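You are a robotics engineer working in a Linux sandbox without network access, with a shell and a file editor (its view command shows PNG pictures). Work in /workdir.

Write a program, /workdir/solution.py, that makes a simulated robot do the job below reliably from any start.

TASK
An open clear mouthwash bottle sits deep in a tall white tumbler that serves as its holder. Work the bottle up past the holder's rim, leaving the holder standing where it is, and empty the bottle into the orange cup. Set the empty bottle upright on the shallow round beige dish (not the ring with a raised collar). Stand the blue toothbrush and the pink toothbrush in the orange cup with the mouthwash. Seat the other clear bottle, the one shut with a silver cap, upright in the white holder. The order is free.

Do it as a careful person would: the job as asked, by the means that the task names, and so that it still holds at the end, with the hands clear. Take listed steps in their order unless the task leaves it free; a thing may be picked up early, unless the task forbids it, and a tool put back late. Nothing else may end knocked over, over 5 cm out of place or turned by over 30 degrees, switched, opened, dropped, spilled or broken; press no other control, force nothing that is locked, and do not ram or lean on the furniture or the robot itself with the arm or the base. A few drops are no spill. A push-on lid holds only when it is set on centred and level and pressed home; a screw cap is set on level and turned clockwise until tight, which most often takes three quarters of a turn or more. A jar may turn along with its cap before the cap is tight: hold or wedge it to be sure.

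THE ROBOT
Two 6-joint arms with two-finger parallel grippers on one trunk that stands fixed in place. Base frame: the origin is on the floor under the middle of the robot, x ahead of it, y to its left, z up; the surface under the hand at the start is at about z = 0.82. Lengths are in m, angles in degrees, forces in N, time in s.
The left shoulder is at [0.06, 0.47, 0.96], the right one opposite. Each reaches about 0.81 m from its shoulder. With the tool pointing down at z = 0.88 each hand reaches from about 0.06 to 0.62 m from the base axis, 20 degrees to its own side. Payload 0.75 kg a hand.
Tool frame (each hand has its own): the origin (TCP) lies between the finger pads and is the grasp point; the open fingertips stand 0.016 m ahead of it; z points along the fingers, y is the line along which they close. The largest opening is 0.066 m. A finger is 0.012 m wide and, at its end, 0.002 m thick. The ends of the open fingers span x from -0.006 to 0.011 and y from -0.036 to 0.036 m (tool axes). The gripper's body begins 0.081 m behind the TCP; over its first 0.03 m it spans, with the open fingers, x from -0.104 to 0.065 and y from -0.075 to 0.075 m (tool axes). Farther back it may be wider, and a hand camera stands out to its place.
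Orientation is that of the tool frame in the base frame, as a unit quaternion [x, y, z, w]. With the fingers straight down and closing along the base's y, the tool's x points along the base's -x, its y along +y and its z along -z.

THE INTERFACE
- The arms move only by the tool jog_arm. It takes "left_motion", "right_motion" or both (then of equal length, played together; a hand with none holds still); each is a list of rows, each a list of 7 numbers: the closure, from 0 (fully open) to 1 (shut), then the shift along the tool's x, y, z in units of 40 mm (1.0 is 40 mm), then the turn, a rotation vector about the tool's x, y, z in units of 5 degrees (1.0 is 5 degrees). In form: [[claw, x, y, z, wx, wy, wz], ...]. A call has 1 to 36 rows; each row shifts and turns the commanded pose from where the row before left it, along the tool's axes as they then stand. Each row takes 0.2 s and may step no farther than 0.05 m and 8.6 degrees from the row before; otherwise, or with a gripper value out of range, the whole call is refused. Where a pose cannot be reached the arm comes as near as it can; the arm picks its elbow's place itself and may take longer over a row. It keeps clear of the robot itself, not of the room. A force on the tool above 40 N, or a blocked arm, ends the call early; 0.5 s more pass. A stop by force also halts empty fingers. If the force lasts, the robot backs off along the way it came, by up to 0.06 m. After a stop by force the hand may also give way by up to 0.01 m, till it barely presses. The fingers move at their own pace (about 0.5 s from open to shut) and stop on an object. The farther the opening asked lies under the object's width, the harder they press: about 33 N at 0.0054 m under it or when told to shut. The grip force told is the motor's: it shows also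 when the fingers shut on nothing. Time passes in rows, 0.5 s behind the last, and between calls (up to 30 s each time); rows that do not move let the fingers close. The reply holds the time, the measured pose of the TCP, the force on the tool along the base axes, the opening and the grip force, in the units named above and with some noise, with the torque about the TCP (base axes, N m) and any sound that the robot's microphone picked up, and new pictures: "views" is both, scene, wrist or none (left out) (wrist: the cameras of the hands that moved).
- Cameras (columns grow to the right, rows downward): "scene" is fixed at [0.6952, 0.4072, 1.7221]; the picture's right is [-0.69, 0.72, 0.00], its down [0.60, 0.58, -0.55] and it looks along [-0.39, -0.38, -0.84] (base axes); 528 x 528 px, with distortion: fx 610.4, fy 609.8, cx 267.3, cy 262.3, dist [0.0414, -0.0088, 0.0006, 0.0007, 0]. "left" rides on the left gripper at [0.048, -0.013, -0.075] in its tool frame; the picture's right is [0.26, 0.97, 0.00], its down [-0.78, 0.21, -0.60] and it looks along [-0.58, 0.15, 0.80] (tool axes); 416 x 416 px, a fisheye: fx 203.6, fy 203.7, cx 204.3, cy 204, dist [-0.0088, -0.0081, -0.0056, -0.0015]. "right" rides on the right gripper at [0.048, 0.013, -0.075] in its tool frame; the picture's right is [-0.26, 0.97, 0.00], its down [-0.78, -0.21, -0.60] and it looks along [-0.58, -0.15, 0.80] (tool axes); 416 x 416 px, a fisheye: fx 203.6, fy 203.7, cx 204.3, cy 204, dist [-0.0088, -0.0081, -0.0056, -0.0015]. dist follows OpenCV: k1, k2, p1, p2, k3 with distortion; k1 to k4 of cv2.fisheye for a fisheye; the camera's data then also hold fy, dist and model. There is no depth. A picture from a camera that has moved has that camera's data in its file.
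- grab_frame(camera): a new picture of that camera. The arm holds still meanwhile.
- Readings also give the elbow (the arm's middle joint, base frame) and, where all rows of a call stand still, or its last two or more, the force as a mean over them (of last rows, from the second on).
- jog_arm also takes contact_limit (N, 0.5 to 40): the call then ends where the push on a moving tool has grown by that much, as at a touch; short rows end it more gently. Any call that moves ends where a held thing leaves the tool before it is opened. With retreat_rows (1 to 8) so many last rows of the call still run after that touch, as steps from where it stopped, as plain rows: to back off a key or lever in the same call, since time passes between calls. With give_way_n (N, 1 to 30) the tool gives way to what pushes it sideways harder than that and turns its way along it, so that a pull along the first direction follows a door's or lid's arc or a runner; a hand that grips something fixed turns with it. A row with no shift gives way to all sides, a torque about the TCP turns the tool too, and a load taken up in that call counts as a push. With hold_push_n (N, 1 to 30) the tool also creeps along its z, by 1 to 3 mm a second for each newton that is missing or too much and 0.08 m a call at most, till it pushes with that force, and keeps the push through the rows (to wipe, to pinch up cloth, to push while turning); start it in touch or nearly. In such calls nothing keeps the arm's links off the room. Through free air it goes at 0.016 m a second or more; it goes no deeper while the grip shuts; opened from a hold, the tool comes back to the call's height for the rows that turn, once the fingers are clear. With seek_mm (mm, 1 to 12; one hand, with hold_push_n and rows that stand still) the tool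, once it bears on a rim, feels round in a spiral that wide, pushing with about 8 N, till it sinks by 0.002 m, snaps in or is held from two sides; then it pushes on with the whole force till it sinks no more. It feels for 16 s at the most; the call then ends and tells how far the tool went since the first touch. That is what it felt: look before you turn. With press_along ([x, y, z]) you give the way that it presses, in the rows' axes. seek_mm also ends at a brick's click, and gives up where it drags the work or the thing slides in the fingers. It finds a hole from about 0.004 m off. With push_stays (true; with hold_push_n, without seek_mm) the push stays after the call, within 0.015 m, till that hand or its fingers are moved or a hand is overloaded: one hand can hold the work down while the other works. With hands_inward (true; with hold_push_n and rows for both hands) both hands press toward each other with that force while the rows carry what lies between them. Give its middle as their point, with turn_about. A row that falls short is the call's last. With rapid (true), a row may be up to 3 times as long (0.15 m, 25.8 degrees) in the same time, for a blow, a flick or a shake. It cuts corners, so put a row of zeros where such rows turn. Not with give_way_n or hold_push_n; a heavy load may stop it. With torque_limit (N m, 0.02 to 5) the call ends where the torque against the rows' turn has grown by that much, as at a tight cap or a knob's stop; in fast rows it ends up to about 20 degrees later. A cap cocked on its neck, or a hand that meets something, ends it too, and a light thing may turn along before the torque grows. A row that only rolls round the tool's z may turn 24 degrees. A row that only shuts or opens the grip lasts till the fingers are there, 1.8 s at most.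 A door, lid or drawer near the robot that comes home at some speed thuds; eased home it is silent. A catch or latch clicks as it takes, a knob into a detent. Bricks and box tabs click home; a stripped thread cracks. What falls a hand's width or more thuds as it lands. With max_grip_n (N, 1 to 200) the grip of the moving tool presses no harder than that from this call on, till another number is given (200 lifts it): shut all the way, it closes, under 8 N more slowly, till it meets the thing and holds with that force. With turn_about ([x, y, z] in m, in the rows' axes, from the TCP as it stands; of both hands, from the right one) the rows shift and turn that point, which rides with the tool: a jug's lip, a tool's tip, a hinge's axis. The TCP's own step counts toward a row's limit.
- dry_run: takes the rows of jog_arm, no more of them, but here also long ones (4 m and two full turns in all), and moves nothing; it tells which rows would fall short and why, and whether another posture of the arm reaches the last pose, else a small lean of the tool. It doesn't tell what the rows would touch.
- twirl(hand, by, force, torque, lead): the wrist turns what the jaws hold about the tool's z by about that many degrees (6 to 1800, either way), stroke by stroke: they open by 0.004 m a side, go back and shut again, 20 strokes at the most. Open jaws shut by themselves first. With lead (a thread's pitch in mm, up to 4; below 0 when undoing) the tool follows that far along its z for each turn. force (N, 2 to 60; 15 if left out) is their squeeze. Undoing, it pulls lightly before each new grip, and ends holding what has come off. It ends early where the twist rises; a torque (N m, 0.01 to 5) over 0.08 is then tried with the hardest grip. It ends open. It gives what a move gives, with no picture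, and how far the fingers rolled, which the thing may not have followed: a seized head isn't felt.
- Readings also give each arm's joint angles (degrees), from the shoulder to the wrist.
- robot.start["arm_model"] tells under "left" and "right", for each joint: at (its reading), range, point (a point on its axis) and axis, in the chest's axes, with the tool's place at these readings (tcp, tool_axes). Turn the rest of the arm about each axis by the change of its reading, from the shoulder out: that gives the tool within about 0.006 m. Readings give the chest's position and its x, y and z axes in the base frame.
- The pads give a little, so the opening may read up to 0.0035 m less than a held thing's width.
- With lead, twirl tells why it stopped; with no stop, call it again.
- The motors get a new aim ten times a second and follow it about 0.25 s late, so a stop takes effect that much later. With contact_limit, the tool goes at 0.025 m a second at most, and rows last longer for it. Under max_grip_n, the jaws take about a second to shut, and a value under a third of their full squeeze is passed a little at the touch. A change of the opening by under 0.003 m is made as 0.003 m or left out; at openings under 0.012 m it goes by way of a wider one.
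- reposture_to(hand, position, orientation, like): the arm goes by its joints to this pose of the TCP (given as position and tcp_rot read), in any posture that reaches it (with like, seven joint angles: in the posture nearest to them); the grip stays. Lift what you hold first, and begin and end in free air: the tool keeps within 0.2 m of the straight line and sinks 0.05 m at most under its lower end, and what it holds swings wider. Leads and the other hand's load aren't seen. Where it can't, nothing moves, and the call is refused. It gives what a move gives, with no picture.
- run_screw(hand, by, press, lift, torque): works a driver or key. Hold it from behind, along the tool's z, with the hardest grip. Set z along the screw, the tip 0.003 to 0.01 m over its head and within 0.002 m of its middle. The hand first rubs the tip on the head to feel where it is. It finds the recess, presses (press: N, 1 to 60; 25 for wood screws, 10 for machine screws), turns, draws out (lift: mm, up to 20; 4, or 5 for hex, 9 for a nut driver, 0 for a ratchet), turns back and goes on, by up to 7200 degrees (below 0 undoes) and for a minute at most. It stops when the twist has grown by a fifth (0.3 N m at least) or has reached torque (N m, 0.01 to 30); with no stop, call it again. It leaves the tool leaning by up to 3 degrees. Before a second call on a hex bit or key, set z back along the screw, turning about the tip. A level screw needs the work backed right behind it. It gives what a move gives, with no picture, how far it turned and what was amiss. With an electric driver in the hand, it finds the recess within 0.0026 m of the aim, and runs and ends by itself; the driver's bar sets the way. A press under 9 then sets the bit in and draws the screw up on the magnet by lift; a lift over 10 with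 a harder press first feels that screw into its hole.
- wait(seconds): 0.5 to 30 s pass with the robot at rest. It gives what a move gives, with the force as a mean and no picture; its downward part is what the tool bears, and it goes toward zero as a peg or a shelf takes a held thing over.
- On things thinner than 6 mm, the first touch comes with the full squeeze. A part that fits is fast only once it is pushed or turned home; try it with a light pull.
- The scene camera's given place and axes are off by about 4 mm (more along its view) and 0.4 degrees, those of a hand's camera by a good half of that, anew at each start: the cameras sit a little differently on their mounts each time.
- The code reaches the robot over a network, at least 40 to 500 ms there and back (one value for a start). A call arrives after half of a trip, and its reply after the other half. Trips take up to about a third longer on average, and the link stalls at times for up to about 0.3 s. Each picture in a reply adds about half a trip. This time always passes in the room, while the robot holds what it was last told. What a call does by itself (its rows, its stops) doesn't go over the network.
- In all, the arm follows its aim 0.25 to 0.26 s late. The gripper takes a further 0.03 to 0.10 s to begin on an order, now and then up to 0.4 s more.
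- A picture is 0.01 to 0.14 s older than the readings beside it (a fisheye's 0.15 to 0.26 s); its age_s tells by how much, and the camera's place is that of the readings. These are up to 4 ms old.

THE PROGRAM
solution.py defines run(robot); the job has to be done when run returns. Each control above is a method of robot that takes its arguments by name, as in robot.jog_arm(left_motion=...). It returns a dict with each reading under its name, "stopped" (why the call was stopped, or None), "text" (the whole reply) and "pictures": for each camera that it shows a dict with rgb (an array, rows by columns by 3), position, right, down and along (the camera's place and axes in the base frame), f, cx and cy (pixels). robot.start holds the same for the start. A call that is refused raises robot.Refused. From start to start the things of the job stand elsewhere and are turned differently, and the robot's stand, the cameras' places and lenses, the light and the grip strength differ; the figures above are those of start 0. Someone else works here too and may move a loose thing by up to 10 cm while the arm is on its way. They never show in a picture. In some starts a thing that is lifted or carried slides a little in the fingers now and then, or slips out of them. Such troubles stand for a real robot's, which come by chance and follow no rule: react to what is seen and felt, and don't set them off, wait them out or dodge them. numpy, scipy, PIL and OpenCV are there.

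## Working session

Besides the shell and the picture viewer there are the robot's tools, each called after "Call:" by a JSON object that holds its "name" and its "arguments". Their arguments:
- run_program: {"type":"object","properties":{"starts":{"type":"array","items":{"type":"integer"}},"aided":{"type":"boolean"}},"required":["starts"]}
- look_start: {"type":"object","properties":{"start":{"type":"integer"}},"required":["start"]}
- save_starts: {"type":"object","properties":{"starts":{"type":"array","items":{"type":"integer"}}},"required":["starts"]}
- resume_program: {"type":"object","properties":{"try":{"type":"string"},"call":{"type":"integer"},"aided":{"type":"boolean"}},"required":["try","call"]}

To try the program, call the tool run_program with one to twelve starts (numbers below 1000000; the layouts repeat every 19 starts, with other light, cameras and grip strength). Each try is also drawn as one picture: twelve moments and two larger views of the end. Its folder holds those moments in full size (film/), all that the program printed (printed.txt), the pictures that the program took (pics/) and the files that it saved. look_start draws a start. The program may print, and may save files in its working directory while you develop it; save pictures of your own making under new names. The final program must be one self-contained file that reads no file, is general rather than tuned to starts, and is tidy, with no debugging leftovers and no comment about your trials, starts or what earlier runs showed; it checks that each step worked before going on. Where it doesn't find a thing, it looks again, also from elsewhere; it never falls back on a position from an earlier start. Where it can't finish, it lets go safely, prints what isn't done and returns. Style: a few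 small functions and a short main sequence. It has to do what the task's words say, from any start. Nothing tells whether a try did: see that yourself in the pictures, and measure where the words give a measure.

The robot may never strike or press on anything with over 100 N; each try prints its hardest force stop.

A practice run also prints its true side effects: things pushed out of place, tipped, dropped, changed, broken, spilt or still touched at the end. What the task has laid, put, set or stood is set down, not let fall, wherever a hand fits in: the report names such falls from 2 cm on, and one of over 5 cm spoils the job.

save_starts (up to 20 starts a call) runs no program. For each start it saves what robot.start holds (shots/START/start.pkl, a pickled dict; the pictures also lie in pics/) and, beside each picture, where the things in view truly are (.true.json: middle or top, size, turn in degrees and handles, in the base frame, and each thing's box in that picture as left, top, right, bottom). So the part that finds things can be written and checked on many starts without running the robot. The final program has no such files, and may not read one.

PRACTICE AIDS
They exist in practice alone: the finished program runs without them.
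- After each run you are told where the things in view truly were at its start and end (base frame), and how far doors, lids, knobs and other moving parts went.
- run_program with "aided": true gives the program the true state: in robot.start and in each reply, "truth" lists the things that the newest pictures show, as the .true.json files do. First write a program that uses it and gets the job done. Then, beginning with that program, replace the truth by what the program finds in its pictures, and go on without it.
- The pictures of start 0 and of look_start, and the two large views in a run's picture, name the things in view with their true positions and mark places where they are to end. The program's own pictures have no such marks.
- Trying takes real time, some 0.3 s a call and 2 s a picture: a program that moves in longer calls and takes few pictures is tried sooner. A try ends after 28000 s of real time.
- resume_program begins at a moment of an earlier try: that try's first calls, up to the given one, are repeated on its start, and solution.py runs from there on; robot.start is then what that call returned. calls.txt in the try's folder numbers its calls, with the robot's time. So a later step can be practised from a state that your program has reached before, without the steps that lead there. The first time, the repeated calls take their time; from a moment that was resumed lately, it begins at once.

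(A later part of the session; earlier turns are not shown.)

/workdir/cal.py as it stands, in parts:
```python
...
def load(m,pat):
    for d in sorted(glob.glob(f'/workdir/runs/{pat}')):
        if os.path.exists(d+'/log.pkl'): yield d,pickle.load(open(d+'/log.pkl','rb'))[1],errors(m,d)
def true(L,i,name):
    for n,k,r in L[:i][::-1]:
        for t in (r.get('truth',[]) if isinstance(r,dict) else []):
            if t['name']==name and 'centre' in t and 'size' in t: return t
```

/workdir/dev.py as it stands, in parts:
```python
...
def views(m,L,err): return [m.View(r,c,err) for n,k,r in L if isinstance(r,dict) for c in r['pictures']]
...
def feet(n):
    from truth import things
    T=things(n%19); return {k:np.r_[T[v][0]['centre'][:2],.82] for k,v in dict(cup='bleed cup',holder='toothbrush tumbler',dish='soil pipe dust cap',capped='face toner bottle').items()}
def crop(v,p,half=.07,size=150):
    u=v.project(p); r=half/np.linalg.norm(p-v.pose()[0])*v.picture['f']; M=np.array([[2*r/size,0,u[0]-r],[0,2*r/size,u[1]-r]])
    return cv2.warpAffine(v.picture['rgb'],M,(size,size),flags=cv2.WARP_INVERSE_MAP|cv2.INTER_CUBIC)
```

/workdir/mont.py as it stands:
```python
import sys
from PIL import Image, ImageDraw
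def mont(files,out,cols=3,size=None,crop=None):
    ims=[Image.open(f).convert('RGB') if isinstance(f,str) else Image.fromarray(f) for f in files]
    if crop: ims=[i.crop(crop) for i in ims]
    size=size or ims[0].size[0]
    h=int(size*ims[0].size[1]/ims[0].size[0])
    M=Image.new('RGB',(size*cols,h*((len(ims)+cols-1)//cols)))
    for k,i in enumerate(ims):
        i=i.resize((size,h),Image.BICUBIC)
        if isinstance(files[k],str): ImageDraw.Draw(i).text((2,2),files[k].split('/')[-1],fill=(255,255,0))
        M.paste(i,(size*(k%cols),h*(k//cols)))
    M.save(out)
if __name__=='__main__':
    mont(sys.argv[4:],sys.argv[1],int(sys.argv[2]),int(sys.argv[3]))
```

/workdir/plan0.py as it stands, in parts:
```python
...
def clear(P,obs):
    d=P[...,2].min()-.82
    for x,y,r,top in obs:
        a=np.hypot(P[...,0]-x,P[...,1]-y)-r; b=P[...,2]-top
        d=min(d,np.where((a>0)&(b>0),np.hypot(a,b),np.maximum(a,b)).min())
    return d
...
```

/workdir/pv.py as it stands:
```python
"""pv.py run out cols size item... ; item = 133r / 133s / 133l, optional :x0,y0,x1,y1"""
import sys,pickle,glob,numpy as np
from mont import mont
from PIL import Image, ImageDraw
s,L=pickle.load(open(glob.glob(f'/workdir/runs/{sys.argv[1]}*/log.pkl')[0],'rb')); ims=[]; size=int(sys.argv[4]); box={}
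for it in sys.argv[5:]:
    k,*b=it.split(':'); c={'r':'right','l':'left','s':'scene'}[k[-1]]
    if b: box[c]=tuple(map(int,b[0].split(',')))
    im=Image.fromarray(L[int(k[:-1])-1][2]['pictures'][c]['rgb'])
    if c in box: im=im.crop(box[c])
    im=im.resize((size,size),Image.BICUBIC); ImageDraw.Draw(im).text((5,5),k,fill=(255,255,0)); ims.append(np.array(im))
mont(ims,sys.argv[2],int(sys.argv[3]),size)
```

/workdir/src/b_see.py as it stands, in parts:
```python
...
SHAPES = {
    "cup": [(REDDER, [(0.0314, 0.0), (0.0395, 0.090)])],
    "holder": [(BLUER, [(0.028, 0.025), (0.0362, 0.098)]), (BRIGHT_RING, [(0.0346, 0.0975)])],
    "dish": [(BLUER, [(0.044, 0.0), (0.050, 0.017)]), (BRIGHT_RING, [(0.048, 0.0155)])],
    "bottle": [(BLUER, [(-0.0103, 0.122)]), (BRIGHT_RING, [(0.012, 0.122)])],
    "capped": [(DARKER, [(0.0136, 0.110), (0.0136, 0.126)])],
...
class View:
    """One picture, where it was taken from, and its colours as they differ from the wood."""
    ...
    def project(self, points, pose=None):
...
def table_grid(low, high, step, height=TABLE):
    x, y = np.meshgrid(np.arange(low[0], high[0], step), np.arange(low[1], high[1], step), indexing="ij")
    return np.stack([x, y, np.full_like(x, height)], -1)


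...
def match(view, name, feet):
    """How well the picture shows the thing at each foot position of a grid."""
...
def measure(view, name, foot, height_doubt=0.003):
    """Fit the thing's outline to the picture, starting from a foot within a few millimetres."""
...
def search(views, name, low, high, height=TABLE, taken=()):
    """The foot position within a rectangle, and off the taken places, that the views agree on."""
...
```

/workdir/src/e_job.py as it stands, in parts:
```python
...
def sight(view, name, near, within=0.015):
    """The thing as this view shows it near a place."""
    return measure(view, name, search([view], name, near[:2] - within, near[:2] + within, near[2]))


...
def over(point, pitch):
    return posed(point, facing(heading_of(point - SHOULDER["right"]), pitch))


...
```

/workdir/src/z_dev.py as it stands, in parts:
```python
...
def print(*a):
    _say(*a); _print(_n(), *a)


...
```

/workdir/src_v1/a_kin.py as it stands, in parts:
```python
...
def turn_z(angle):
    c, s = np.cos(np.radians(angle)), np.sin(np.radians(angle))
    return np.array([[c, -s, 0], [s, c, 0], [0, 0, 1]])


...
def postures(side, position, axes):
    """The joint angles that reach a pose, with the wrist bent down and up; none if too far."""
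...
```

Call:
{"name": "run_program", "arguments": {"starts": [21,22,24,25,26,27], "aided": true}}

```text
start 21: the program ran to its end; ended at 197 s after 110 calls; force stops 0; side effects: none; picture: runs/010_start21/film.png
truly, at the start (base frame, m): mouthwash bottle middle [0.32, -0.07, 0.894], turned 90.0 degrees; bleed cup middle [0.326, 0.057, 0.865], turned -100.0 degrees; soil pipe dust cap middle [0.322, -0.246, 0.828], turned -12.0 degrees; toothbrush middle [0.264, 0.256, 0.825], turned 162.0 degrees; bleed cup top [0.326, 0.057, 0.824], turned -100.0 degrees; toothbrush middle [0.364, 0.256, 0.825], turned 161.0 degrees; face toner bottle middle [0.319, -0.355, 0.881], turned 68.0 degrees; tumbler top [0.32, -0.07, 0.825], turned 90.0 degrees; toothbrush tumbler middle [0.32, -0.07, 0.869], turned 90.0 degrees; lid middle [0.319, -0.355, 0.938], turned 68.0 degrees; flush valve flapper middle [0.515, 0.027, 0.835], turned 120.0 degrees; screwdriver switch middle [0.523, -0.161, 0.862], slid to 0.0 (shut 0.0, open 0.014); toilet floor flange middle [0.535, 0.2, 0.84], turned 90.0 degrees; cordless screwdriver middle [0.521, -0.23, 0.837], turned 90.0 degrees; lid middle [0.42, -0.34, 0.828], turned 90.0 degrees
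truly, at the end (base frame, m): mouthwash bottle middle [0.324, -0.241, 0.893], turned 73.0 degrees; bleed cup middle [0.326, 0.057, 0.865], turned -100.0 degrees; soil pipe dust cap middle [0.322, -0.246, 0.828], turned -13.0 degrees; toothbrush middle [0.264, 0.256, 0.825], turned 162.0 degrees; bleed cup top [0.326, 0.057, 0.824], turned -100.0 degrees; toothbrush middle [0.364, 0.256, 0.825], turned 161.0 degrees; face toner bottle middle [0.319, -0.355, 0.881], turned 68.0 degrees; tumbler top [0.32, -0.07, 0.825], turned 90.0 degrees; lid middle [0.319, -0.355, 0.938], turned 68.0 degrees; lid middle [0.42, -0.34, 0.828], turned 90.0 degrees; detail scrubbing brush middle [0.501, -0.48, 0.827], turned 95.0 degrees; cordless screwdriver middle [0.521, -0.23, 0.837], turned 90.0 degrees; screwdriver switch middle [0.523, -0.161, 0.862], slid to 0.0 (shut 0.0, open 0.014); toothbrush tumbler middle [0.32, -0.07, 0.869], turned 90.0 degrees; sealant pot middle [0.52, 0.48, 0.84], turned 90.0 degrees; new tap cartridge middle [0.58, -0.46, 0.848], turned 90.0 degrees
truly, parts that move: screwdriver switch slides from 0 (shut) to 14 (open) mm: 0 at the start, 0 to 0 on the way, 0 at the end; moisture meter switch slides from 0 (shut) to 14 (open) mm: 0 at the start, 0 to 0 on the way, 0 at the end; hose clip band slides from -37 (shut) to 37 (open) mm: 0 at the start, 0 to 0 on the way, 0 at the end; silicone dispenser plunger slides from 0 (shut) to 16 (open) mm: -0 at the start, -0 to -0 on the way, -0 at the end
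60 the capped is not where it should be
85 the capped is not where it should be
110 the capped is not where it should be
110 Traceback (most recent call last):
  File "solution.py", line 1035, in run
    _run(w)
    ~~~~^^^
  File "solution.py", line 982, in run
    persist(bench, carry, "capped", "holder")
    ~~~~~~~^^^^^^^^^^^^^^^^^^^^^^^^^^^^^^^^^^
  File "solution.py", line 975, in persist
    raise Trouble("giving up")
<run_path>.Trouble: giving up

start 22: the program ran to its end; ended at 178 s after 107 calls; force stops 0; side effects: none; picture: runs/010_start22/film.png
truly, at the start (base frame, m): mouthwash bottle middle [0.32, -0.12, 0.894], turned 90.0 degrees; bleed cup middle [0.295, 0.04, 0.865], turned 152.0 degrees; soil pipe dust cap middle [0.404, -0.237, 0.828], turned -114.0 degrees; toothbrush middle [0.264, 0.207, 0.825], turned 162.0 degrees; bleed cup top [0.295, 0.04, 0.824], turned 152.0 degrees; toothbrush middle [0.364, 0.207, 0.825], turned 161.0 degrees; face toner bottle middle [0.288, -0.377, 0.881], turned 4.0 degrees; tumbler top [0.32, -0.12, 0.825], turned 90.0 degrees; lid middle [0.288, -0.377, 0.938], turned 4.0 degrees; toothbrush tumbler middle [0.32, -0.12, 0.869], turned 90.0 degrees; sponge middle [0.37, 0.65, 0.836]; screwdriver switch middle [0.523, -0.21, 0.862], slid to 0.0 (shut 0.0, open 0.014); sealant pot middle [0.52, 0.43, 0.84], turned 90.0 degrees; lid middle [0.42, -0.39, 0.828], turned 90.0 degrees; damp timber batten middle [0.505, 0.56, 0.832], turned 90.0 degrees; cordless screwdriver middle [0.521, -0.28, 0.837], turned 90.0 degrees
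truly, at the end (base frame, m): mouthwash bottle middle [0.41, -0.233, 0.893], turned 70.0 degrees; bleed cup middle [0.295, 0.04, 0.865], turned 152.0 degrees; soil pipe dust cap middle [0.404, -0.237, 0.828], turned -114.0 degrees; toothbrush middle [0.264, 0.207, 0.825], turned 162.0 degrees; bleed cup top [0.295, 0.04, 0.824], turned 152.0 degrees; toothbrush middle [0.364, 0.207, 0.825], turned 161.0 degrees; face toner bottle middle [0.288, -0.377, 0.881], turned 4.0 degrees; tumbler top [0.32, -0.12, 0.825], turned 90.0 degrees; lid middle [0.288, -0.377, 0.938], turned 4.0 degrees; lid middle [0.42, -0.39, 0.828], turned 90.0 degrees; toothbrush tumbler middle [0.32, -0.12, 0.869], turned 90.0 degrees; cordless screwdriver middle [0.521, -0.28, 0.837], turned 90.0 degrees; detail scrubbing brush middle [0.501, -0.53, 0.827], turned 95.0 degrees; screwdriver switch middle [0.523, -0.21, 0.862], slid to 0.0 (shut 0.0, open 0.014); battery pack middle [0.53, 0.3, 0.851], turned 90.0 degrees; new tap cartridge middle [0.58, -0.51, 0.848], turned 90.0 degrees
truly, parts that move: screwdriver switch slides from 0 (shut) to 14 (open) mm: 0 at the start, 0 to 0 on the way, 0 at the end; silicone dispenser plunger slides from 0 (shut) to 16 (open) mm: -0 at the start, -0 to -0 on the way, -0 at the end; hose clip band slides from -37 (shut) to 37 (open) mm: 0 at the start, 0 to 0 on the way, 0 at the end; moisture meter switch slides from 0 (shut) to 14 (open) mm: 0 at the start, 0 to 0 on the way, 0 at the end
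59 the capped is not where it should be
82 the capped is not where it should be
107 the capped is not where it should be
107 Traceback (most recent call last):
  File "solution.py", line 1035, in run
    _run(w)
    ~~~~^^^
  File "solution.py", line 982, in run
    persist(bench, carry, "capped", "holder")
    ~~~~~~~^^^^^^^^^^^^^^^^^^^^^^^^^^^^^^^^^^
  File "solution.py", line 975, in persist
    raise Trouble("giving up")
<run_path>.Trouble: giving up

start 24: the program ran to its end; ended at 314 s after 185 calls; force stops 0; side effects: toothbrush blue is still touched; picture: runs/010_start24/film.png
truly, at the start (base frame, m): mouthwash bottle middle [0.32, -0.07, 0.894], turned 90.0 degrees; bleed cup middle [0.291, 0.108, 0.865], turned 110.0 degrees; soil pipe dust cap middle [0.421, -0.103, 0.828], turned 179.0 degrees; toothbrush middle [0.264, 0.256, 0.825], turned 162.0 degrees; bleed cup top [0.291, 0.108, 0.824], turned 110.0 degrees; toothbrush middle [0.364, 0.256, 0.825], turned 161.0 degrees; face toner bottle middle [0.297, -0.273, 0.881], turned -37.0 degrees; tumbler top [0.32, -0.07, 0.825], turned 90.0 degrees; lid middle [0.297, -0.273, 0.938], turned -37.0 degrees; toothbrush tumbler middle [0.32, -0.07, 0.869], turned 90.0 degrees; screwdriver switch middle [0.523, -0.161, 0.862], slid to 0.0 (shut 0.0, open 0.014); flush valve flapper middle [0.515, 0.027, 0.835], turned 120.0 degrees; cordless screwdriver middle [0.521, -0.23, 0.837], turned 90.0 degrees; lid middle [0.42, -0.34, 0.828], turned 90.0 degrees; toilet floor flange middle [0.535, 0.2, 0.84], turned 90.0 degrees
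truly, at the end (base frame, m): mouthwash bottle middle [0.424, -0.099, 0.893], turned 80.0 degrees; bleed cup middle [0.291, 0.108, 0.865], turned 110.0 degrees; soil pipe dust cap middle [0.422, -0.103, 0.828], turned 179.0 degrees; toothbrush middle [0.349, 0.164, 1.063], turned -122.0 degrees; toothbrush middle [0.364, 0.256, 0.825], turned 161.0 degrees; face toner bottle middle [0.321, -0.065, 0.886], turned -20.0 degrees; tumbler top [0.321, -0.066, 0.825], turned 90.0 degrees; lid middle [0.321, -0.065, 0.943], turned -20.0 degrees; toilet floor flange middle [0.535, 0.2, 0.84], turned 90.0 degrees; detail scrubbing brush middle [0.501, -0.48, 0.827], turned 95.0 degrees; toothbrush tumbler middle [0.321, -0.066, 0.869], turned 90.0 degrees; new tap cartridge middle [0.58, -0.46, 0.848], turned 90.0 degrees; lid middle [0.42, -0.34, 0.828], turned 90.0 degrees; flush valve flapper middle [0.515, 0.027, 0.835], turned 120.0 degrees; battery pack middle [0.53, 0.35, 0.851], turned 90.0 degrees; cistern fill nozzle middle [0.56, -0.57, 0.841], turned 90.0 degrees
truly, parts that move: screwdriver switch slides from 0 (shut) to 14 (open) mm: 0 at the start, 0 to 0 on the way, 0 at the end; hose clip band slides from -37 (shut) to 37 (open) mm: 0 at the start, 0 to 0 on the way, 0 at the end; moisture meter switch slides from 0 (shut) to 14 (open) mm: 0 at the start, 0 to 0 on the way, 0 at the end; silicone dispenser plunger slides from 0 (shut) to 16 (open) mm: -0 at the start, -0 to -0 on the way, -0 at the end
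149 the cup is not where it should be
167 the cup is not where it should be
185 the cup is not where it should be
185 Traceback (most recent call last):
  File "solution.py", line 1035, in run
    _run(w)
    ~~~~^^^
  File "solution.py", line 984, in run
    persist(bench, stand_brush, "blue")
    ~~~~~~~^^^^^^^^^^^^^^^^^^^^^^^^^^^^
  File "solution.py", line 975, in persist
    raise Trouble("giving up")
<run_path>.Trouble: giving up

start 25: the program ran to its end; ended at 342 s after 216 calls; force stops 0; side effects: none; picture: runs/010_start25/film.png
truly, at the start (base frame, m): mouthwash bottle middle [0.37, -0.12, 0.894], turned 90.0 degrees; bleed cup middle [0.42, -0.011, 0.865], turned 24.0 degrees; soil pipe dust cap middle [0.47, -0.22, 0.828], turned 90.0 degrees; toothbrush middle [0.314, 0.206, 0.825], turned 162.0 degrees; bleed cup top [0.42, -0.011, 0.824], turned 24.0 degrees; toothbrush middle [0.414, 0.206, 0.825], turned 161.0 degrees; face toner bottle middle [0.362, -0.203, 0.881], turned -106.0 degrees; tumbler top [0.37, -0.12, 0.825], turned 90.0 degrees; lid middle [0.362, -0.203, 0.938], turned -106.0 degrees; toothbrush tumbler middle [0.37, -0.12, 0.869], turned 90.0 degrees; screwdriver switch middle [0.573, -0.211, 0.862], slid to 0.0 (shut 0.0, open 0.014); lid middle [0.47, -0.39, 0.828], turned 90.0 degrees; cordless screwdriver middle [0.571, -0.28, 0.837], turned 90.0 degrees; flush valve flapper middle [0.565, -0.023, 0.835], turned 120.0 degrees
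truly, at the end (base frame, m): mouthwash bottle middle [0.468, -0.217, 0.893], turned 76.0 degrees; bleed cup middle [0.421, -0.013, 0.865], turned 24.0 degrees; soil pipe dust cap middle [0.471, -0.22, 0.828], turned 90.0 degrees; toothbrush middle [0.414, -0.035, 0.889], turned -33.0 degrees; bleed cup top [0.421, -0.013, 0.824], turned 24.0 degrees; toothbrush middle [0.431, -0.031, 0.89], turned -49.0 degrees; face toner bottle middle [0.37, -0.119, 0.886], turned -100.0 degrees; lid middle [0.47, -0.39, 0.828], turned 90.0 degrees; damp timber batten middle [0.555, 0.56, 0.832], turned 90.0 degrees; detail scrubbing brush middle [0.551, -0.53, 0.827], turned 95.0 degrees; sponge middle [0.42, 0.65, 0.836]; battery pack middle [0.58, 0.3, 0.851], turned 90.0 degrees; new tap cartridge middle [0.63, -0.51, 0.848], turned 90.0 degrees; cistern fill nozzle middle [0.61, -0.62, 0.841], turned 90.0 degrees; hose clip band middle [0.668, -0.42, 0.847], slid to 0.0 (shut -0.037, open 0.037); cordless screwdriver middle [0.571, -0.28, 0.837], turned 90.0 degrees
truly, parts that move: screwdriver switch slides from 0 (shut) to 14 (open) mm: 0 at the start, 0 to 0 on the way, 0 at the end; hose clip band slides from -37 (shut) to 37 (open) mm: 0 at the start, 0 to 0 on the way, 0 at the end; moisture meter switch slides from 0 (shut) to 14 (open) mm: 0 at the start, 0 to 0 on the way, 0 at the end; silicone dispenser plunger slides from 0 (shut) to 16 (open) mm: -0 at the start, -0 to -0 on the way, -0 at the end
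147 the cup is not where it should be
165 the cup is not where it should be

start 26: the program ran to its end; ended at 273 s after 164 calls; force stops 0; side effects: none; picture: runs/010_start26/film.png
truly, at the start (base frame, m): mouthwash bottle middle [0.32, -0.02, 0.894], turned 90.0 degrees; bleed cup middle [0.381, 0.119, 0.865], turned -96.0 degrees; soil pipe dust cap middle [0.427, -0.106, 0.828], turned -98.0 degrees; toothbrush middle [0.264, 0.306, 0.825], turned 162.0 degrees; bleed cup top [0.381, 0.119, 0.824], turned -96.0 degrees; toothbrush middle [0.364, 0.306, 0.825], turned 161.0 degrees; face toner bottle middle [0.348, -0.222, 0.881], turned 55.0 degrees; tumbler top [0.32, -0.02, 0.825], turned 90.0 degrees; lid middle [0.348, -0.222, 0.938], turned 55.0 degrees; toothbrush tumbler middle [0.32, -0.02, 0.869], turned 90.0 degrees; screwdriver switch middle [0.523, -0.111, 0.862], slid to 0.0 (shut 0.0, open 0.014); lid middle [0.42, -0.29, 0.828], turned 90.0 degrees; cordless screwdriver middle [0.521, -0.18, 0.837], turned 90.0 degrees; toilet floor flange middle [0.535, 0.25, 0.84], turned 90.0 degrees; flush valve flapper middle [0.515, 0.077, 0.835], turned 120.0 degrees; battery pack middle [0.53, 0.4, 0.851], turned 90.0 degrees
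truly, at the end (base frame, m): mouthwash bottle middle [0.43, -0.104, 0.893], turned 74.0 degrees; bleed cup middle [0.381, 0.119, 0.865], turned -96.0 degrees; soil pipe dust cap middle [0.427, -0.106, 0.828], turned -98.0 degrees; toothbrush middle [0.264, 0.306, 0.825], turned 162.0 degrees; bleed cup top [0.381, 0.119, 0.824], turned -96.0 degrees; toothbrush middle [0.364, 0.306, 0.825], turned 161.0 degrees; face toner bottle middle [0.348, -0.222, 0.881], turned 55.0 degrees; tumbler top [0.32, -0.02, 0.825], turned 90.0 degrees; lid middle [0.348, -0.222, 0.938], turned 55.0 degrees; lid middle [0.42, -0.29, 0.828], turned 90.0 degrees; cordless screwdriver middle [0.521, -0.18, 0.837], turned 90.0 degrees; toothbrush tumbler middle [0.32, -0.02, 0.869], turned 90.0 degrees; screwdriver switch middle [0.523, -0.111, 0.862], slid to 0.0 (shut 0.0, open 0.014); detail scrubbing brush middle [0.501, -0.43, 0.827], turned 95.0 degrees; battery pack middle [0.53, 0.4, 0.851], turned 90.0 degrees; new tap cartridge middle [0.58, -0.41, 0.848], turned 90.0 degrees
truly, parts that move: screwdriver switch slides from 0 (shut) to 14 (open) mm: 0 at the start, 0 to 0 on the way, 0 at the end; moisture meter switch slides from 0 (shut) to 14 (open) mm: 0 at the start, 0 to 0 on the way, 0 at the end; hose clip band slides from -37 (shut) to 37 (open) mm: 0 at the start, 0 to 0 on the way, 0 at the end
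32 the right hand shut on 27 mm instead of 22 mm
59 the right hand shut on 27 mm instead of 22 mm
114 the capped is not where it should be
139 the capped is not where it should be
164 the capped is not where it should be
164 Traceback (most recent call last):
  File "solution.py", line 1035, in run
    _run(w)
    ~~~~^^^
  File "solution.py", line 982, in run
    persist(bench, carry, "capped", "holder")
    ~~~~~~~^^^^^^^^^^^^^^^^^^^^^^^^^^^^^^^^^^
  File "solution.py", line 975, in persist
    raise Trouble("giving up")
<run_path>.Trouble: giving up

start 27: the program ran to its end; ended at 162 s after 82 calls; force stops 0; side effects: none; picture: runs/010_start27/film.png
truly, at the start (base frame, m): mouthwash bottle middle [0.32, -0.02, 0.894], turned 90.0 degrees; bleed cup middle [0.274, 0.1, 0.865], turned -108.0 degrees; soil pipe dust cap middle [0.408, -0.183, 0.828], turned -20.0 degrees; toothbrush middle [0.264, 0.306, 0.825], turned 162.0 degrees; bleed cup top [0.274, 0.1, 0.824], turned -108.0 degrees; toothbrush middle [0.364, 0.306, 0.825], turned 161.0 degrees; face toner bottle middle [0.238, -0.263, 0.881], turned 152.0 degrees; tumbler top [0.32, -0.02, 0.825], turned 90.0 degrees; lid middle [0.238, -0.263, 0.938], turned 152.0 degrees; toothbrush tumbler middle [0.32, -0.02, 0.869], turned 90.0 degrees; screwdriver switch middle [0.523, -0.111, 0.862], slid to 0.0 (shut 0.0, open 0.014); cordless screwdriver middle [0.521, -0.18, 0.837], turned 90.0 degrees; lid middle [0.42, -0.29, 0.828], turned 90.0 degrees; flush valve flapper middle [0.515, 0.077, 0.835], turned 120.0 degrees; toilet floor flange middle [0.535, 0.25, 0.84], turned 90.0 degrees
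truly, at the end (base frame, m): mouthwash bottle middle [0.413, -0.179, 0.893], turned 70.0 degrees; bleed cup middle [0.274, 0.1, 0.865], turned -108.0 degrees; soil pipe dust cap middle [0.408, -0.183, 0.828], turned -20.0 degrees; toothbrush middle [0.264, 0.306, 0.825], turned 162.0 degrees; bleed cup top [0.274, 0.1, 0.824], turned -108.0 degrees; toothbrush middle [0.364, 0.306, 0.825], turned 161.0 degrees; face toner bottle middle [0.238, -0.263, 0.881], turned 152.0 degrees; tumbler top [0.32, -0.019, 0.825], turned 90.0 degrees; lid middle [0.238, -0.263, 0.938], turned 152.0 degrees; screwdriver switch middle [0.523, -0.111, 0.862], slid to 0.0 (shut 0.0, open 0.014); cordless screwdriver middle [0.521, -0.18, 0.837], turned 90.0 degrees; lid middle [0.42, -0.29, 0.828], turned 90.0 degrees; toothbrush tumbler middle [0.32, -0.019, 0.869], turned 90.0 degrees; battery pack middle [0.53, 0.4, 0.851], turned 90.0 degrees; multilayer press joint middle [0.6, -0.05, 0.833], turned -90.0 degrees; hose clip band middle [0.618, -0.32, 0.847], slid to 0.0 (shut -0.037, open 0.037)
truly, parts that move: screwdriver switch slides from 0 (shut) to 14 (open) mm: 0 at the start, 0 to 0 on the way, 0 at the end; hose clip band slides from -37 (shut) to 37 (open) mm: 0 at the start, 0 to 0 on the way, 0 at the end; moisture meter switch slides from 0 (shut) to 14 (open) mm: 0 at the start, 0 to 0 on the way, 0 at the end
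32 the right hand shut on 27 mm instead of 22 mm
82 5, 70, 65, 60, 55, 50) if all(
                          ~~~~^^^^^^^^^^^^^^^^^^^^^^^^^^^^^^^^^^^^^^^^^^^^
        any(joint_room(q) > 10 and q[2] > 35 for q in postures("right", *over(bench.feet[place] + h * UP, p))[:1])
        ^^^^^^^^^^^^^^^^^^^^^^^^^^^^^^^^^^^^^^^^^^^^^^^^^^^^^^^^^^^^^^^^^^^^^^^^^^^^^^^^^^^^^^^^^^^^^^^^^^^^^^^^^^
        for place in (seen_by, target) for h in (height, height + 0.145)))
        ^^^^^^^^^^^^^^^^^^^^^^^^^^^^^^^^^^^^^^^^^^^^^^^^^^^^^^^^^^^^^^^^^^
StopIteration
```

```bash
cd /workdir && for s in 21 22 26 27; do echo == $s; grep -v -e Trace -e File -e '^ ' -e '^<' runs/010_start$s/notes.txt | cut -c1-44 | paste -s -d'|' ; done; for s in 24 25; do echo == $s;  grep -v -e Trace -e File -e '^ ' -e '^<' runs/010_start$s/notes.txt | cut -c1-44 | paste -s -d'|' ; done
```

```text
== 21
28 r holder [-1.9  2.  -0.1] s1.00|30 r holder [-0.2 -0.1  0.4] s0.92|32 grip 0.0224 [0.9 0.6 1.4]|35 r holder [ 0.1 -0.4  0.6] s0.87|39 r dish [0.3 1.9 0.2] s0.69|41 r dish [ 0.5 -0.1 -0.8] s0.74|50 touch_down 0.0218 [2.2 4.1 2.8]|51 release 0.066 [1.  2.3 2.8]|53 r bottle [ 0.4 -0.2 -0.1] s0.78|55 r bottle [-0.  -0.2 -1. ] s1.00|58 r capped [ 2.1  0.1 -1. ] s0.67|60 r capped [-0.6 -0.6  0.5] s0.52|60 the capped is not where it should be|61 release 0.066 [-4.3  0.5  1.4]|62 release 0.066 [ 0.1 -0.9 -1.5]|83 r capped [-1.9  0.2 -1.2] s0.70|85 r capped [-0.6 -0.4  0.9] s0.52|85 the capped is not where it should be|86 release 0.066 [-0.9  0.9 -0.2]|87 release 0.066 [-0.3  0.2 -1.7]|108 r capped [-1.8  0.2 -1. ] s0.70|110 r capped [-1.  -0.6  1. ] s0.52|110 the capped is not where it should be|
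== 22
28 r holder [ 1.   0.5 -0.1] s1.00|30 r holder [-0.1 -0.5  0.4] s0.89|32 grip 0.0224 [0.2 2.  1.7]|35 r holder [0.3 0.4 0.5] s0.86|40 r dish [-0.8 -1.   0.8] s0.69|42 r dish [ 0.4 -0.  -0.3] s0.76|51 touch_down 0.0218 [3.9 1.7 4.2]|52 release 0.0658 [3.6 1.8 4. ]|54 r bottle [ 2.6  2.3 -1.1] s0.89|56 r bottle [1.3 1.8 0.5] s0.79|59 r capped [-2.  -0.4 -0.9] s0.52|59 the capped is not where it should be|60 release 0.066 [-4.5 -0.2  1.7]|61 release 0.0658 [ 0.6 -0.5 -1.5]|80 r capped [-0.9 -0.3 -2. ] s0.59|82 r capped [5.9 1.3 0.2] s0.33|82 the capped is not where it should be|83 release 0.066 [-0.9  1.2 -0.6]|84 release 0.0658 [ 0.3 -1.3 -1.3]|105 r capped [-1.  -0.6 -2.2] s0.63|107 r capped [5.4 1.  1. ] s0.41|107 the capped is not where it should be|
== 26
28 r holder [ 1.7 -0.4  0.3] s1.00|30 r holder [-0.3 -0.1  0.9] s0.93|32 the right hand shut on 27 mm instead of 2|33 release 0.066 [-3.9 -0.   0.2]|34 release 0.0658 [ 0.1 -0.7 -2.3]|55 r holder [ 1.8 -0.3  0.2] s1.00|57 r holder [-0.1 -0.4  0.9] s0.93|59 the right hand shut on 27 mm instead of 2|60 release 0.066 [-1.4  1.5  0.1]|61 release 0.066 [ 1.5 -0.1 -2.7]|82 r holder [2.6 0.1 0.1] s1.00|84 r holder [-0.8 -0.4  0.9] s0.94|86 grip 0.0233 [1.  0.8 0.9]|89 r holder [ 0.2 -0.   1.1] s0.87|93 r dish [-1.1  1.1  0.3] s0.76|95 r dish [ 0.1 -0.1  0. ] s0.76|104 touch_down 0.0221 [2.4 1.8 1.4]|105 release 0.0655 [0.5 0.4 0.7]|107 r bottle [ 1.5  0.2 -1.1] s0.97|109 r bottle [ 1.4 -0.3 -0.9] s1.00|112 r capped [-0.5  0.9 -0.9] s0.78|114 r capped [7.  3.6 1.7] s0.44|114 the capped is not where it should be|115 release 0.066 [-2.4  1.3  1.7]|116 release 0.0655 [-1.5 -1.2 -2.2]|137 r capped [-0.7  0.7 -0.8] s0.74|139 r capped [6.3 3.6 2.3] s0.48|139 the capped is not where it should be|140 release 0.066 [-1.3  1.1 -0.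 ]|141 release 0.0655 [-1.7 -1.2 -2.2]|162 r capped [-0.7  0.9 -0.6] s0.81|164 r capped [6.2 2.9 3.8] s0.44|164 the capped is not where it should be|
== 27
28 r holder [-0.7 -1.8  0.6] s1.00|30 r holder [-0.1 -0.8  1.3] s0.93|32 the right hand shut on 27 mm instead of 2|33 release 0.066 [-4.6  0.2  0.7]|34 release 0.0657 [-0.3  0.3 -1.5]|55 r holder [-0.5 -1.3  1. ] s1.00|57 r holder [-0.3 -1.2  1.5] s0.95|59 grip 0.0232 [ 0.2 -0.   0.8]|62 r holder [0.2 0.3 1.5] s0.87|66 r dish [-2.1 -0.7  1.4] s0.74|68 r dish [ 0.5 -0.5  0.3] s0.79|77 touch_down 0.022 [4.1 0.6 3.1]|78 release 0.0657 [ 2.4 -0.2  2.3]|80 r bottle [ 2.8  3.3 -1.9] s0.89|82 r bottle [ 3.1  3.9 -5.5] s0.68|82 5, 70, 65, 60, 55, 50) if all(|StopIteration|
== 24
28 r holder [-0.5 -0.9 -0.2] s1.00|30 r holder [ 0.2 -0.2  0.2] s0.94|32 grip 0.0234 [0.5 0.5 0.7]|35 r holder [-0.1  0.3  0.6] s0.89|39 r dish [-0.6  2.1  0.4] s0.72|42 r dish [0.6 0.2 0.3] s0.79|51 touch_down 0.0219 [0.2 4.4 3.2]|52 release 0.066 [0.6 2.6 3.1]|54 r bottle [ 0.8  2.  -1.8] s0.97|56 r bottle [ 0.2  1.9 -0.5] s1.00|59 r capped [ 0.7 -0.2 -2.3] s0.63|61 r capped [-1.8 -0.8  0.3] s0.74|63 grip 0.0261 [ 0.2 -1.4 -1.4]|70 r holder [-0.   0.3  0.4] s0.69|72 r holder [ 0.2 -0.4  0.5] s0.71|83 touch_down 0.0261 [2.  3.2 0.5]|84 release 0.066 [1.5 2.6 3.3]|86 r capped [-1.6 -0.   0.8] s0.89|88 r capped [-0.9  1.3 -1.7] s0.89|90 l cup [-0.4 -7.6 -2.5] s1.00|92 r bottle [ 0.8  2.4 -1.7] s0.96|92 r cup [-1.8  1.2 -0.7] s0.73|92 r dish [ 0.1  0.4 -0.2] s0.75|97 grip 0.0456 [2.5 0.1 0.2]|101 l cup [-0.3 -7.3 -2.9] s1.00|113 s dish [ 0.  -0.4  0.7] s0.70|123 touch_down 0.045 [2.9 0.4 1. ]|124 release 0.066 [1.7 1.2 3. ]|129 r bottle [ 3.6  3.4 -1. ] s0.96|142 touch_down 0.033 [-1.  -0.1  1.9]|144 grip 0.0081 [-1.4  1.3 -0.6]|149 l cup [-1.1 -3.1 -0.5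] s0.41|149 the cup is not where it should be|150 release 0.066 [-3.1 -0.1 -0.8]|167 l cup [-0.8 -3.2 -0.9] s0.43|167 the cup is not where it should be|168 release 0.066 [-0.  -1.2 -1.2]|185 l cup [-0.4 -3.2 -0.8] s0.45|185 the cup is not where it should be|
== 25
28 r holder [-0.7 -0.7  1.4] s1.00|30 r holder [-0.2 -0.1  1.8] s0.93|32 grip 0.0221 [-0.6  1.4  3.5]|35 r holder [0.2 0.1 1.8] s0.90|39 r dish [-1.8 -0.1  2.5] s0.74|41 r dish [0.5 0.1 1.1] s0.79|49 touch_down 0.0218 [1.2 0.  3.9]|50 release 0.066 [ 0.7 -0.2  0.3]|52 r bottle [ 0.5 -0.1 -0.9] s0.90|54 r bottle [-0.8 -0.7  0.5] s0.97|57 r capped [-0.1  0.3 -2. ] s0.78|59 r capped [-1.4 -0.5 -1.3] s0.59|61 grip 0.0264 [-0.1  0.2 -1.3]|68 r holder [-0.1  0.   1.3] s0.69|70 r holder [0.1 0.3 1.6] s0.70|80 touch_down 0.0264 [ 0.4  2.2 -0.6]|81 release 0.066 [0.1 0.9 1.5]|83 r capped [-1.6 -2.2  1.1] s0.85|85 r capped [-0.2 -1.3 -0.9] s0.93|87 l cup [-1.7  0.3 -1. ] s1.00|89 r bottle [ 1.2  0.4 -2.4] s0.85|89 r cup [-2.8  3.   1. ] s0.87|89 r dish [0.5 0.8 0.4] s0.72|94 grip 0.0444 [ 0.6  1.  -0.3]|98 l cup [-2.8  0.1 -2. ] s1.00|111 s dish [ 0.8 -0.4  0.8] s0.66|122 touch_down 0.0437 [-1.   1.   0.2]|123 release 0.0656 [-0.4 -0.4  0.3]|128 r bottle [-0.4  2.1 -1.2] s0.96|140 touch_down 0.0332 [-0.3  0.3  2.8]|142 grip 0.0082 [-1.3  0.1 -0.7]|147 l cup [-2.4  1.3  1.2] s0.53|147 the cup is not where it should be|148 release 0.0656 [-2.6 -1.  -1.3]|165 l cup [1.8 1.2 0.9] s0.53|165 the cup is not where it should be|166 release 0.0656 [-0.3 -0.8 -1.2]|183 l cup [-2.3 -2.7  1. ] s0.63|187 release 0.0231 [ 0.3 -1.1 -0. ]|190 l cup [-2.4 -0.8 -0.6] s0.81|201 touch_down 0.0328 [-0.5  0.1  3.2]|203 grip 0.0082 [-0.8  0.8  0.1]|208 l cup [ 0.7 -0.1  0.5] s0.59|212 release 0.0231 [ 0.1  0.1 -2.9]|215 l cup [ 2.6 -1.   2.5] s0.98
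```

```bash
cd /workdir && cat > t15.py <<'E'
import numpy as np, dev, cal, cv2
from mont import mont
m=dev.lib(); ims=[]
for pat,ii in(('010*21',(58,60)),('010*22',(59,82)),('010*26',(112,114)),('010*24',(59,61)),('010*25',(57,59)),('009*',(61,63))):
  for d,L,e in cal.load(m,pat):
    for i in ii:
        v=m.View(L[i-1][2],'right',e); foot=np.r_[cal.true(L,i,'face toner bottle')['centre'][:2],.82]
        c=v.project(foot+[0,0,.08]); x,y=(c-50).round().astype(int).clip(0); z=3
        im=cv2.resize(v.picture['rgb'],None,fx=z,fy=z,interpolation=cv2.INTER_CUBIC)
        for r,h,col in((.0136,.126,(255,0,0)),(.0136,.11,(0,200,0)),(.0236,.095,(0,0,255)),(.0236,0,(255,0,255))):
            for a in range(0,360,30):
                u=v.project(foot+m.turn_z(a)@[r,0,h]); cv2.circle(im,tuple(np.round((u+.5)*z-.5).astype(int)),1,col,-1)
        ims+=[im[y*z:(y+100)*z,x*z:(x+100)*z]]
mont(ims,'v/a.png',4,300)
E
python t15.py
```

```text
(no output)
```

View /workdir/v/a.png

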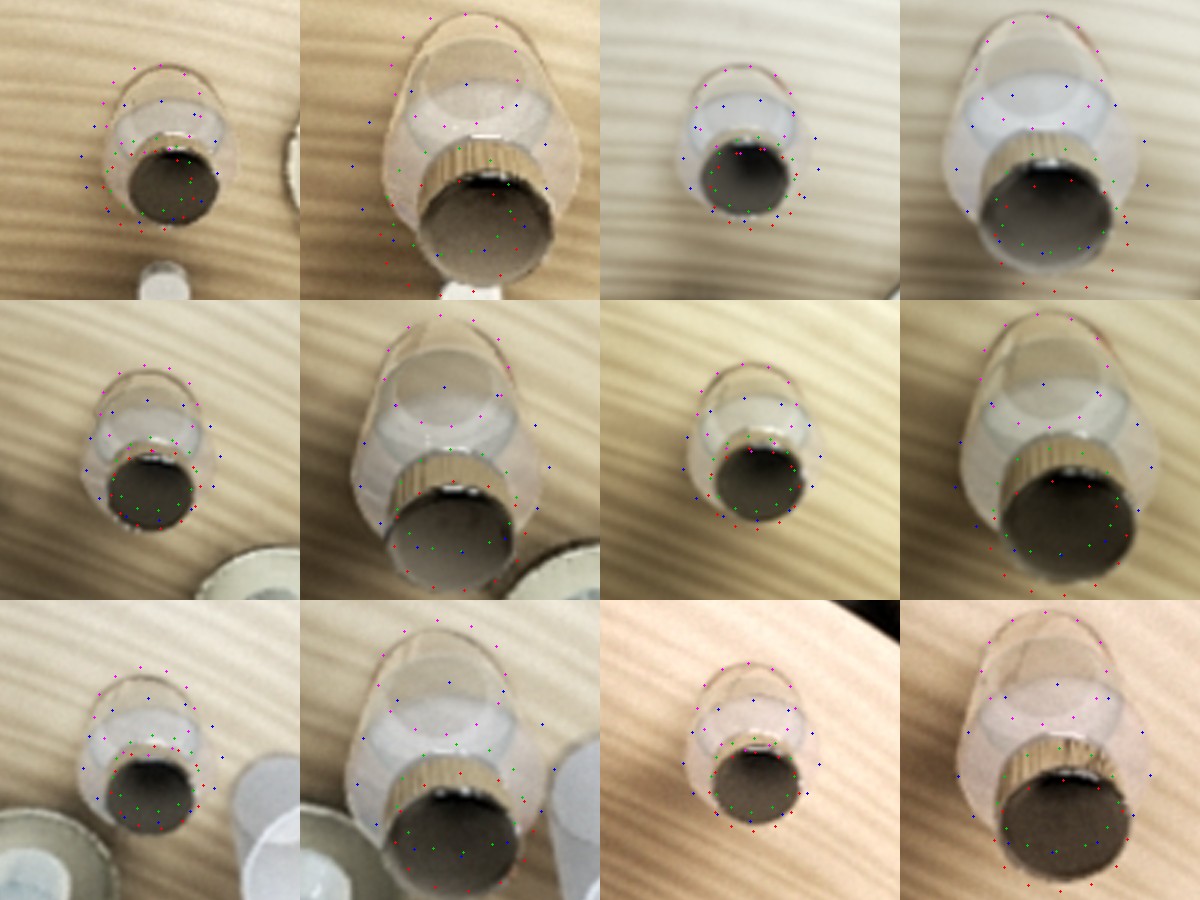

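```bash
cd /workdir && python pv.py 010_start24 v/b.png 2 330 149l:40,20,380,360 146l; python pv.py 010_start25 v/c.png 6 330 147l:40,20,380,360 183l 190l 208l 211l 215l; python - <<'E'
import cv2,numpy as np
b=cv2.imread('/workdir/v/b.png');c=cv2.imread('/workdir/v/c.png'); r=np.hstack([b,c]); cv2.imwrite('/workdir/v/a.png',np.vstack([r[:,:1320],r[:,1320:]]))
E
cat > t16.py <<'E'
import numpy as np, dev, cal, cv2
m=dev.lib()
for d,L,e in cal.load(m,'010*27'):
    for V in (dev.views(m,L[:25],e),dev.views(m,L[34:53],e)):
        f=m.search(V,'capped',*m.WORK_AREA); print(f,[round(m.measure(v,'capped',f).support,2) for v in V])
for p in(75,70,65):
  for h in (.119,.264): print(p,m.postures('right',*m.over(np.array([.238,-.263,.82+h]),p))[0].round())
E
python t16.py
```

```text
[ 0.24 -0.26  0.82] [np.float64(0.26), np.float64(0.0), np.float64(0.48), np.float64(0.71), np.float64(0.87), np.float64(0.93), np.float64(0.74), np.float64(0.11), np.float64(0.55), np.float64(0.0), np.float64(0.0)]
[0.53 0.19 0.82] [np.float64(0.48), np.float64(0.21), np.float64(0.31), np.float64(0.0), np.float64(0.35), np.float64(0.26)]
75 [ 49. -21. 135.   0.  52.  -0.]
75 [ 49. -26. 110.   0.  81.  -0.]
70 [ 49. -24. 138.  -0.  46.   0.]
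70 [ 49. -29. 113.  -0.  76.   0.]
65 [ 49. -27. 142.  -0.  41.   0.]
65 [ 49. -32. 117.  -0.  71.   0.]
```

View /workdir/v/a.png

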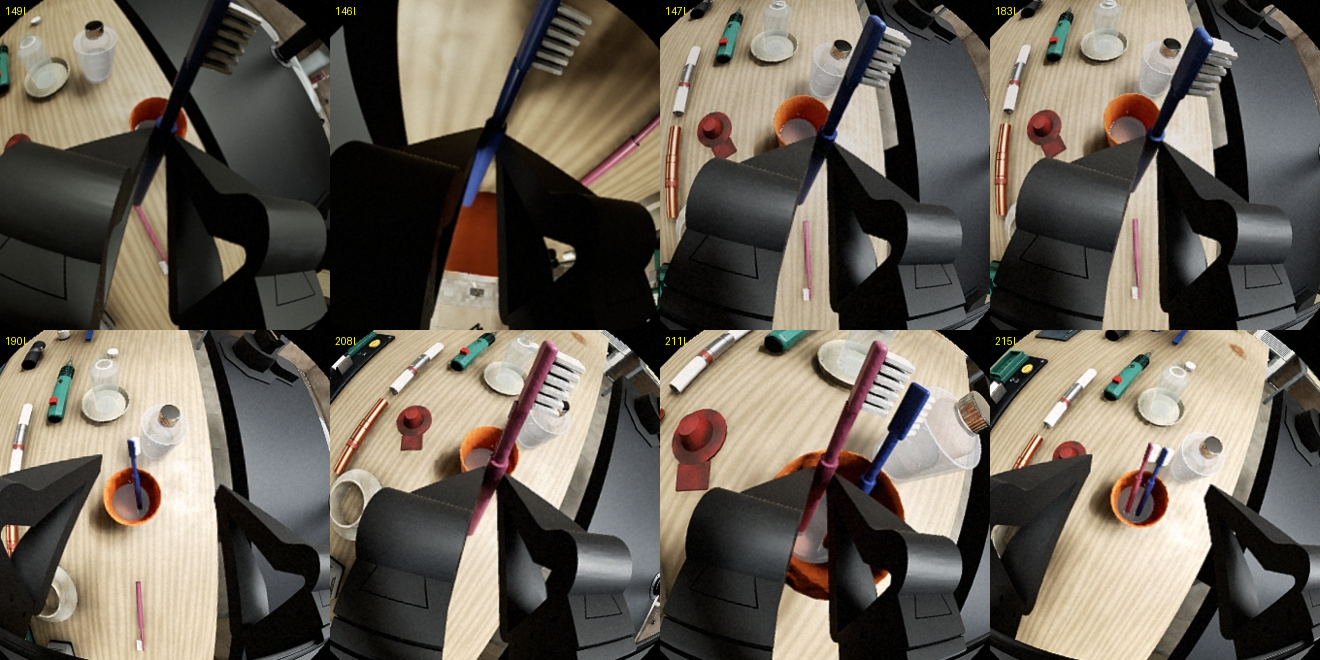

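```bash
cd /workdir && cat > t17.py <<'E'
import numpy as np, dev, cal, cv2, sys, pickle
m=dev.lib(); D=[]; C=pickle.load(open('v/calib.pkl','rb'))
for pat in('007*','008*','009*','010*'):
  for d,L,e in cal.load(m,pat):
    n=int(d.split('start')[1]); foot=dev.feet(n)['capped']; V=dev.views(m,L[:25],e)
    close=[int(l.split()[0]) for l in open(d+'/notes.txt') if ' r capped' in l][:2] if pat>'009' else [78,84] if pat=='008*' else []
    D.append((n,foot,V,[m.View(L[i-1][2],'right',e) for i in close],pat))
    for r in L:
        if isinstance(r[2],dict): r[2].clear()
B,R,K=m.BLUER,m.BRIGHT_RING,m.DARKER
top=(K,[(.0134,.125)])
for sh in ([top],[top,(B,[(.023,.04),(.023,.092)])],[top,(B,[(.023,.0),(.023,.092)])],[(B,[(.023,.03),(.023,.092),(.014,.108)])]):
    m.SHAPES['capped']=sh; print(sh); out=[]
    for n,foot,V,close,pat in D:
        G=m.table_grid(*m.WORK_AREA,.004); S=np.mean([m.match(v,'capped',G) for v in V if v.camera!='left'][:4],0); dist=np.linalg.norm((G-foot)[...,:2],axis=-1)
        F=dev.feet(n); ok=np.all([np.linalg.norm((G-F[k])[...,:2],axis=-1)>.05 for k in('cup','holder','dish')],0)
        out.append(f"{n}:{S[dist<.012].max():.2f}/{S[(dist>.025)&ok].max():.2f} "+','.join(f"{m.sight(v,'capped',foot).support:.2f}" for v in close))
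    print(' | '.join(out),flush=True)
E
time python t17.py
```

```text
[(2, [(0.0134, 0.125)])]
107:0.73/0.31  | 128:0.89/0.26  | 149:0.33/0.31  | 23:0.61/0.31  | 44:0.75/0.25  | 65:0.36/0.31  | 86:0.30/0.28  | 0:0.50/0.27 0.78,0.64 | 20:0.37/0.29 0.86,0.81 | 21:0.65/0.28 0.94,0.64 | 22:0.53/0.29 0.78,0.86 | 24:0.66/0.28 0.86,0.69 | 25:0.78/0.27 0.94,0.75 | 26:0.53/0.30 0.89,0.36 | 27:0.30/0.32 
[(2, [(0.0134, 0.125)]), (0, [(0.023, 0.04), (0.023, 0.092)])]
107:0.33/0.21  | 128:0.52/0.24  | 149:0.20/0.25  | 23:0.39/0.32  | 44:0.49/0.30  | 65:0.23/0.28  | 86:0.28/0.25  | 0:0.34/0.25 0.62,0.50 | 20:0.20/0.24 0.60,0.47 | 21:0.40/0.23 0.61,0.45 | 22:0.43/0.28 0.60,0.72 | 24:0.41/0.25 0.64,0.45 | 25:0.57/0.27 0.68,0.43 | 26:0.40/0.25 0.57,0.43 | 27:0.19/0.27 
[(2, [(0.0134, 0.125)]), (0, [(0.023, 0.0), (0.023, 0.092)])]
107:0.17/0.29  | 128:0.40/0.23  | 149:0.12/0.25  | 23:0.24/0.23  | 44:0.44/0.21  | 65:0.12/0.33  | 86:0.29/0.25  | 0:0.27/0.17 0.62,0.46 | 20:0.11/0.30 0.58,0.42 | 21:0.32/0.32 0.61,0.42 | 22:0.39/0.37 0.53,0.58 | 24:0.32/0.31 0.59,0.36 | 25:0.48/0.23 0.63,0.46 | 26:0.29/0.33 0.57,0.23 | 27:0.10/0.27 
[(0, [(0.023, 0.03), (0.023, 0.092), (0.014, 0.108)])]
107:0.03/0.45  | 128:0.21/0.36  | 149:0.12/0.32  | 23:0.10/0.39  | 44:0.38/0.32  | 65:0.12/0.41  | 86:0.24/0.34  | 0:0.17/0.40 0.79,0.30 | 20:0.04/0.45 0.34,0.27 | 21:0.21/0.46 0.58,0.34 | 22:0.29/0.48 0.53,0.58 | 24:0.17/0.46 0.71,0.33 | 25:0.33/0.43 0.61,0.49 | 26:0.29/0.47 0.42,0.33 | 27:0.10/0.38 
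real	3m30.154s
user	3m43.796s
sys	0m1.924s
```

```bash
cd /workdir && cat > t18.py <<'E'
import numpy as np, dev, cal, cv2, sys, pickle
from mont import mont
m=dev.lib(); ims=[]; m.SHAPES['capped']=[(m.DARKER,[(.0134,.125)])]
for pat in('007*149','007*65','007*86','009*','010*27','010*26'):
  for d,L,e in cal.load(m,pat):
    n=int(d.split('start')[1]); foot=dev.feet(n)['capped']; V=[v for v in dev.views(m,L[:25],e) if v.camera!='left']
    for v in V[:7]:
        im=dev.crop(v,foot+[0,0,.1],.06,150).copy(); cv2.putText(im,f"{m.sight(v,'capped',foot).support:.2f}",(2,12),0,.45,(255,0,0)); ims.append(im)
    ims+=[0*im]*(-len(ims)%7); print(n,foot)
mont(ims,'v/a.png',7,150)
E
time python t18.py
```

```text
149 [ 0.26 -0.2   0.82]
65 [ 0.24 -0.26  0.82]
86 [ 0.24 -0.41  0.82]
20 [ 0.27 -0.25  0.82]
27 [ 0.24 -0.26  0.82]
26 [ 0.35 -0.22  0.82]
real	0m4.922s
user	0m4.902s
sys	0m0.280s
```

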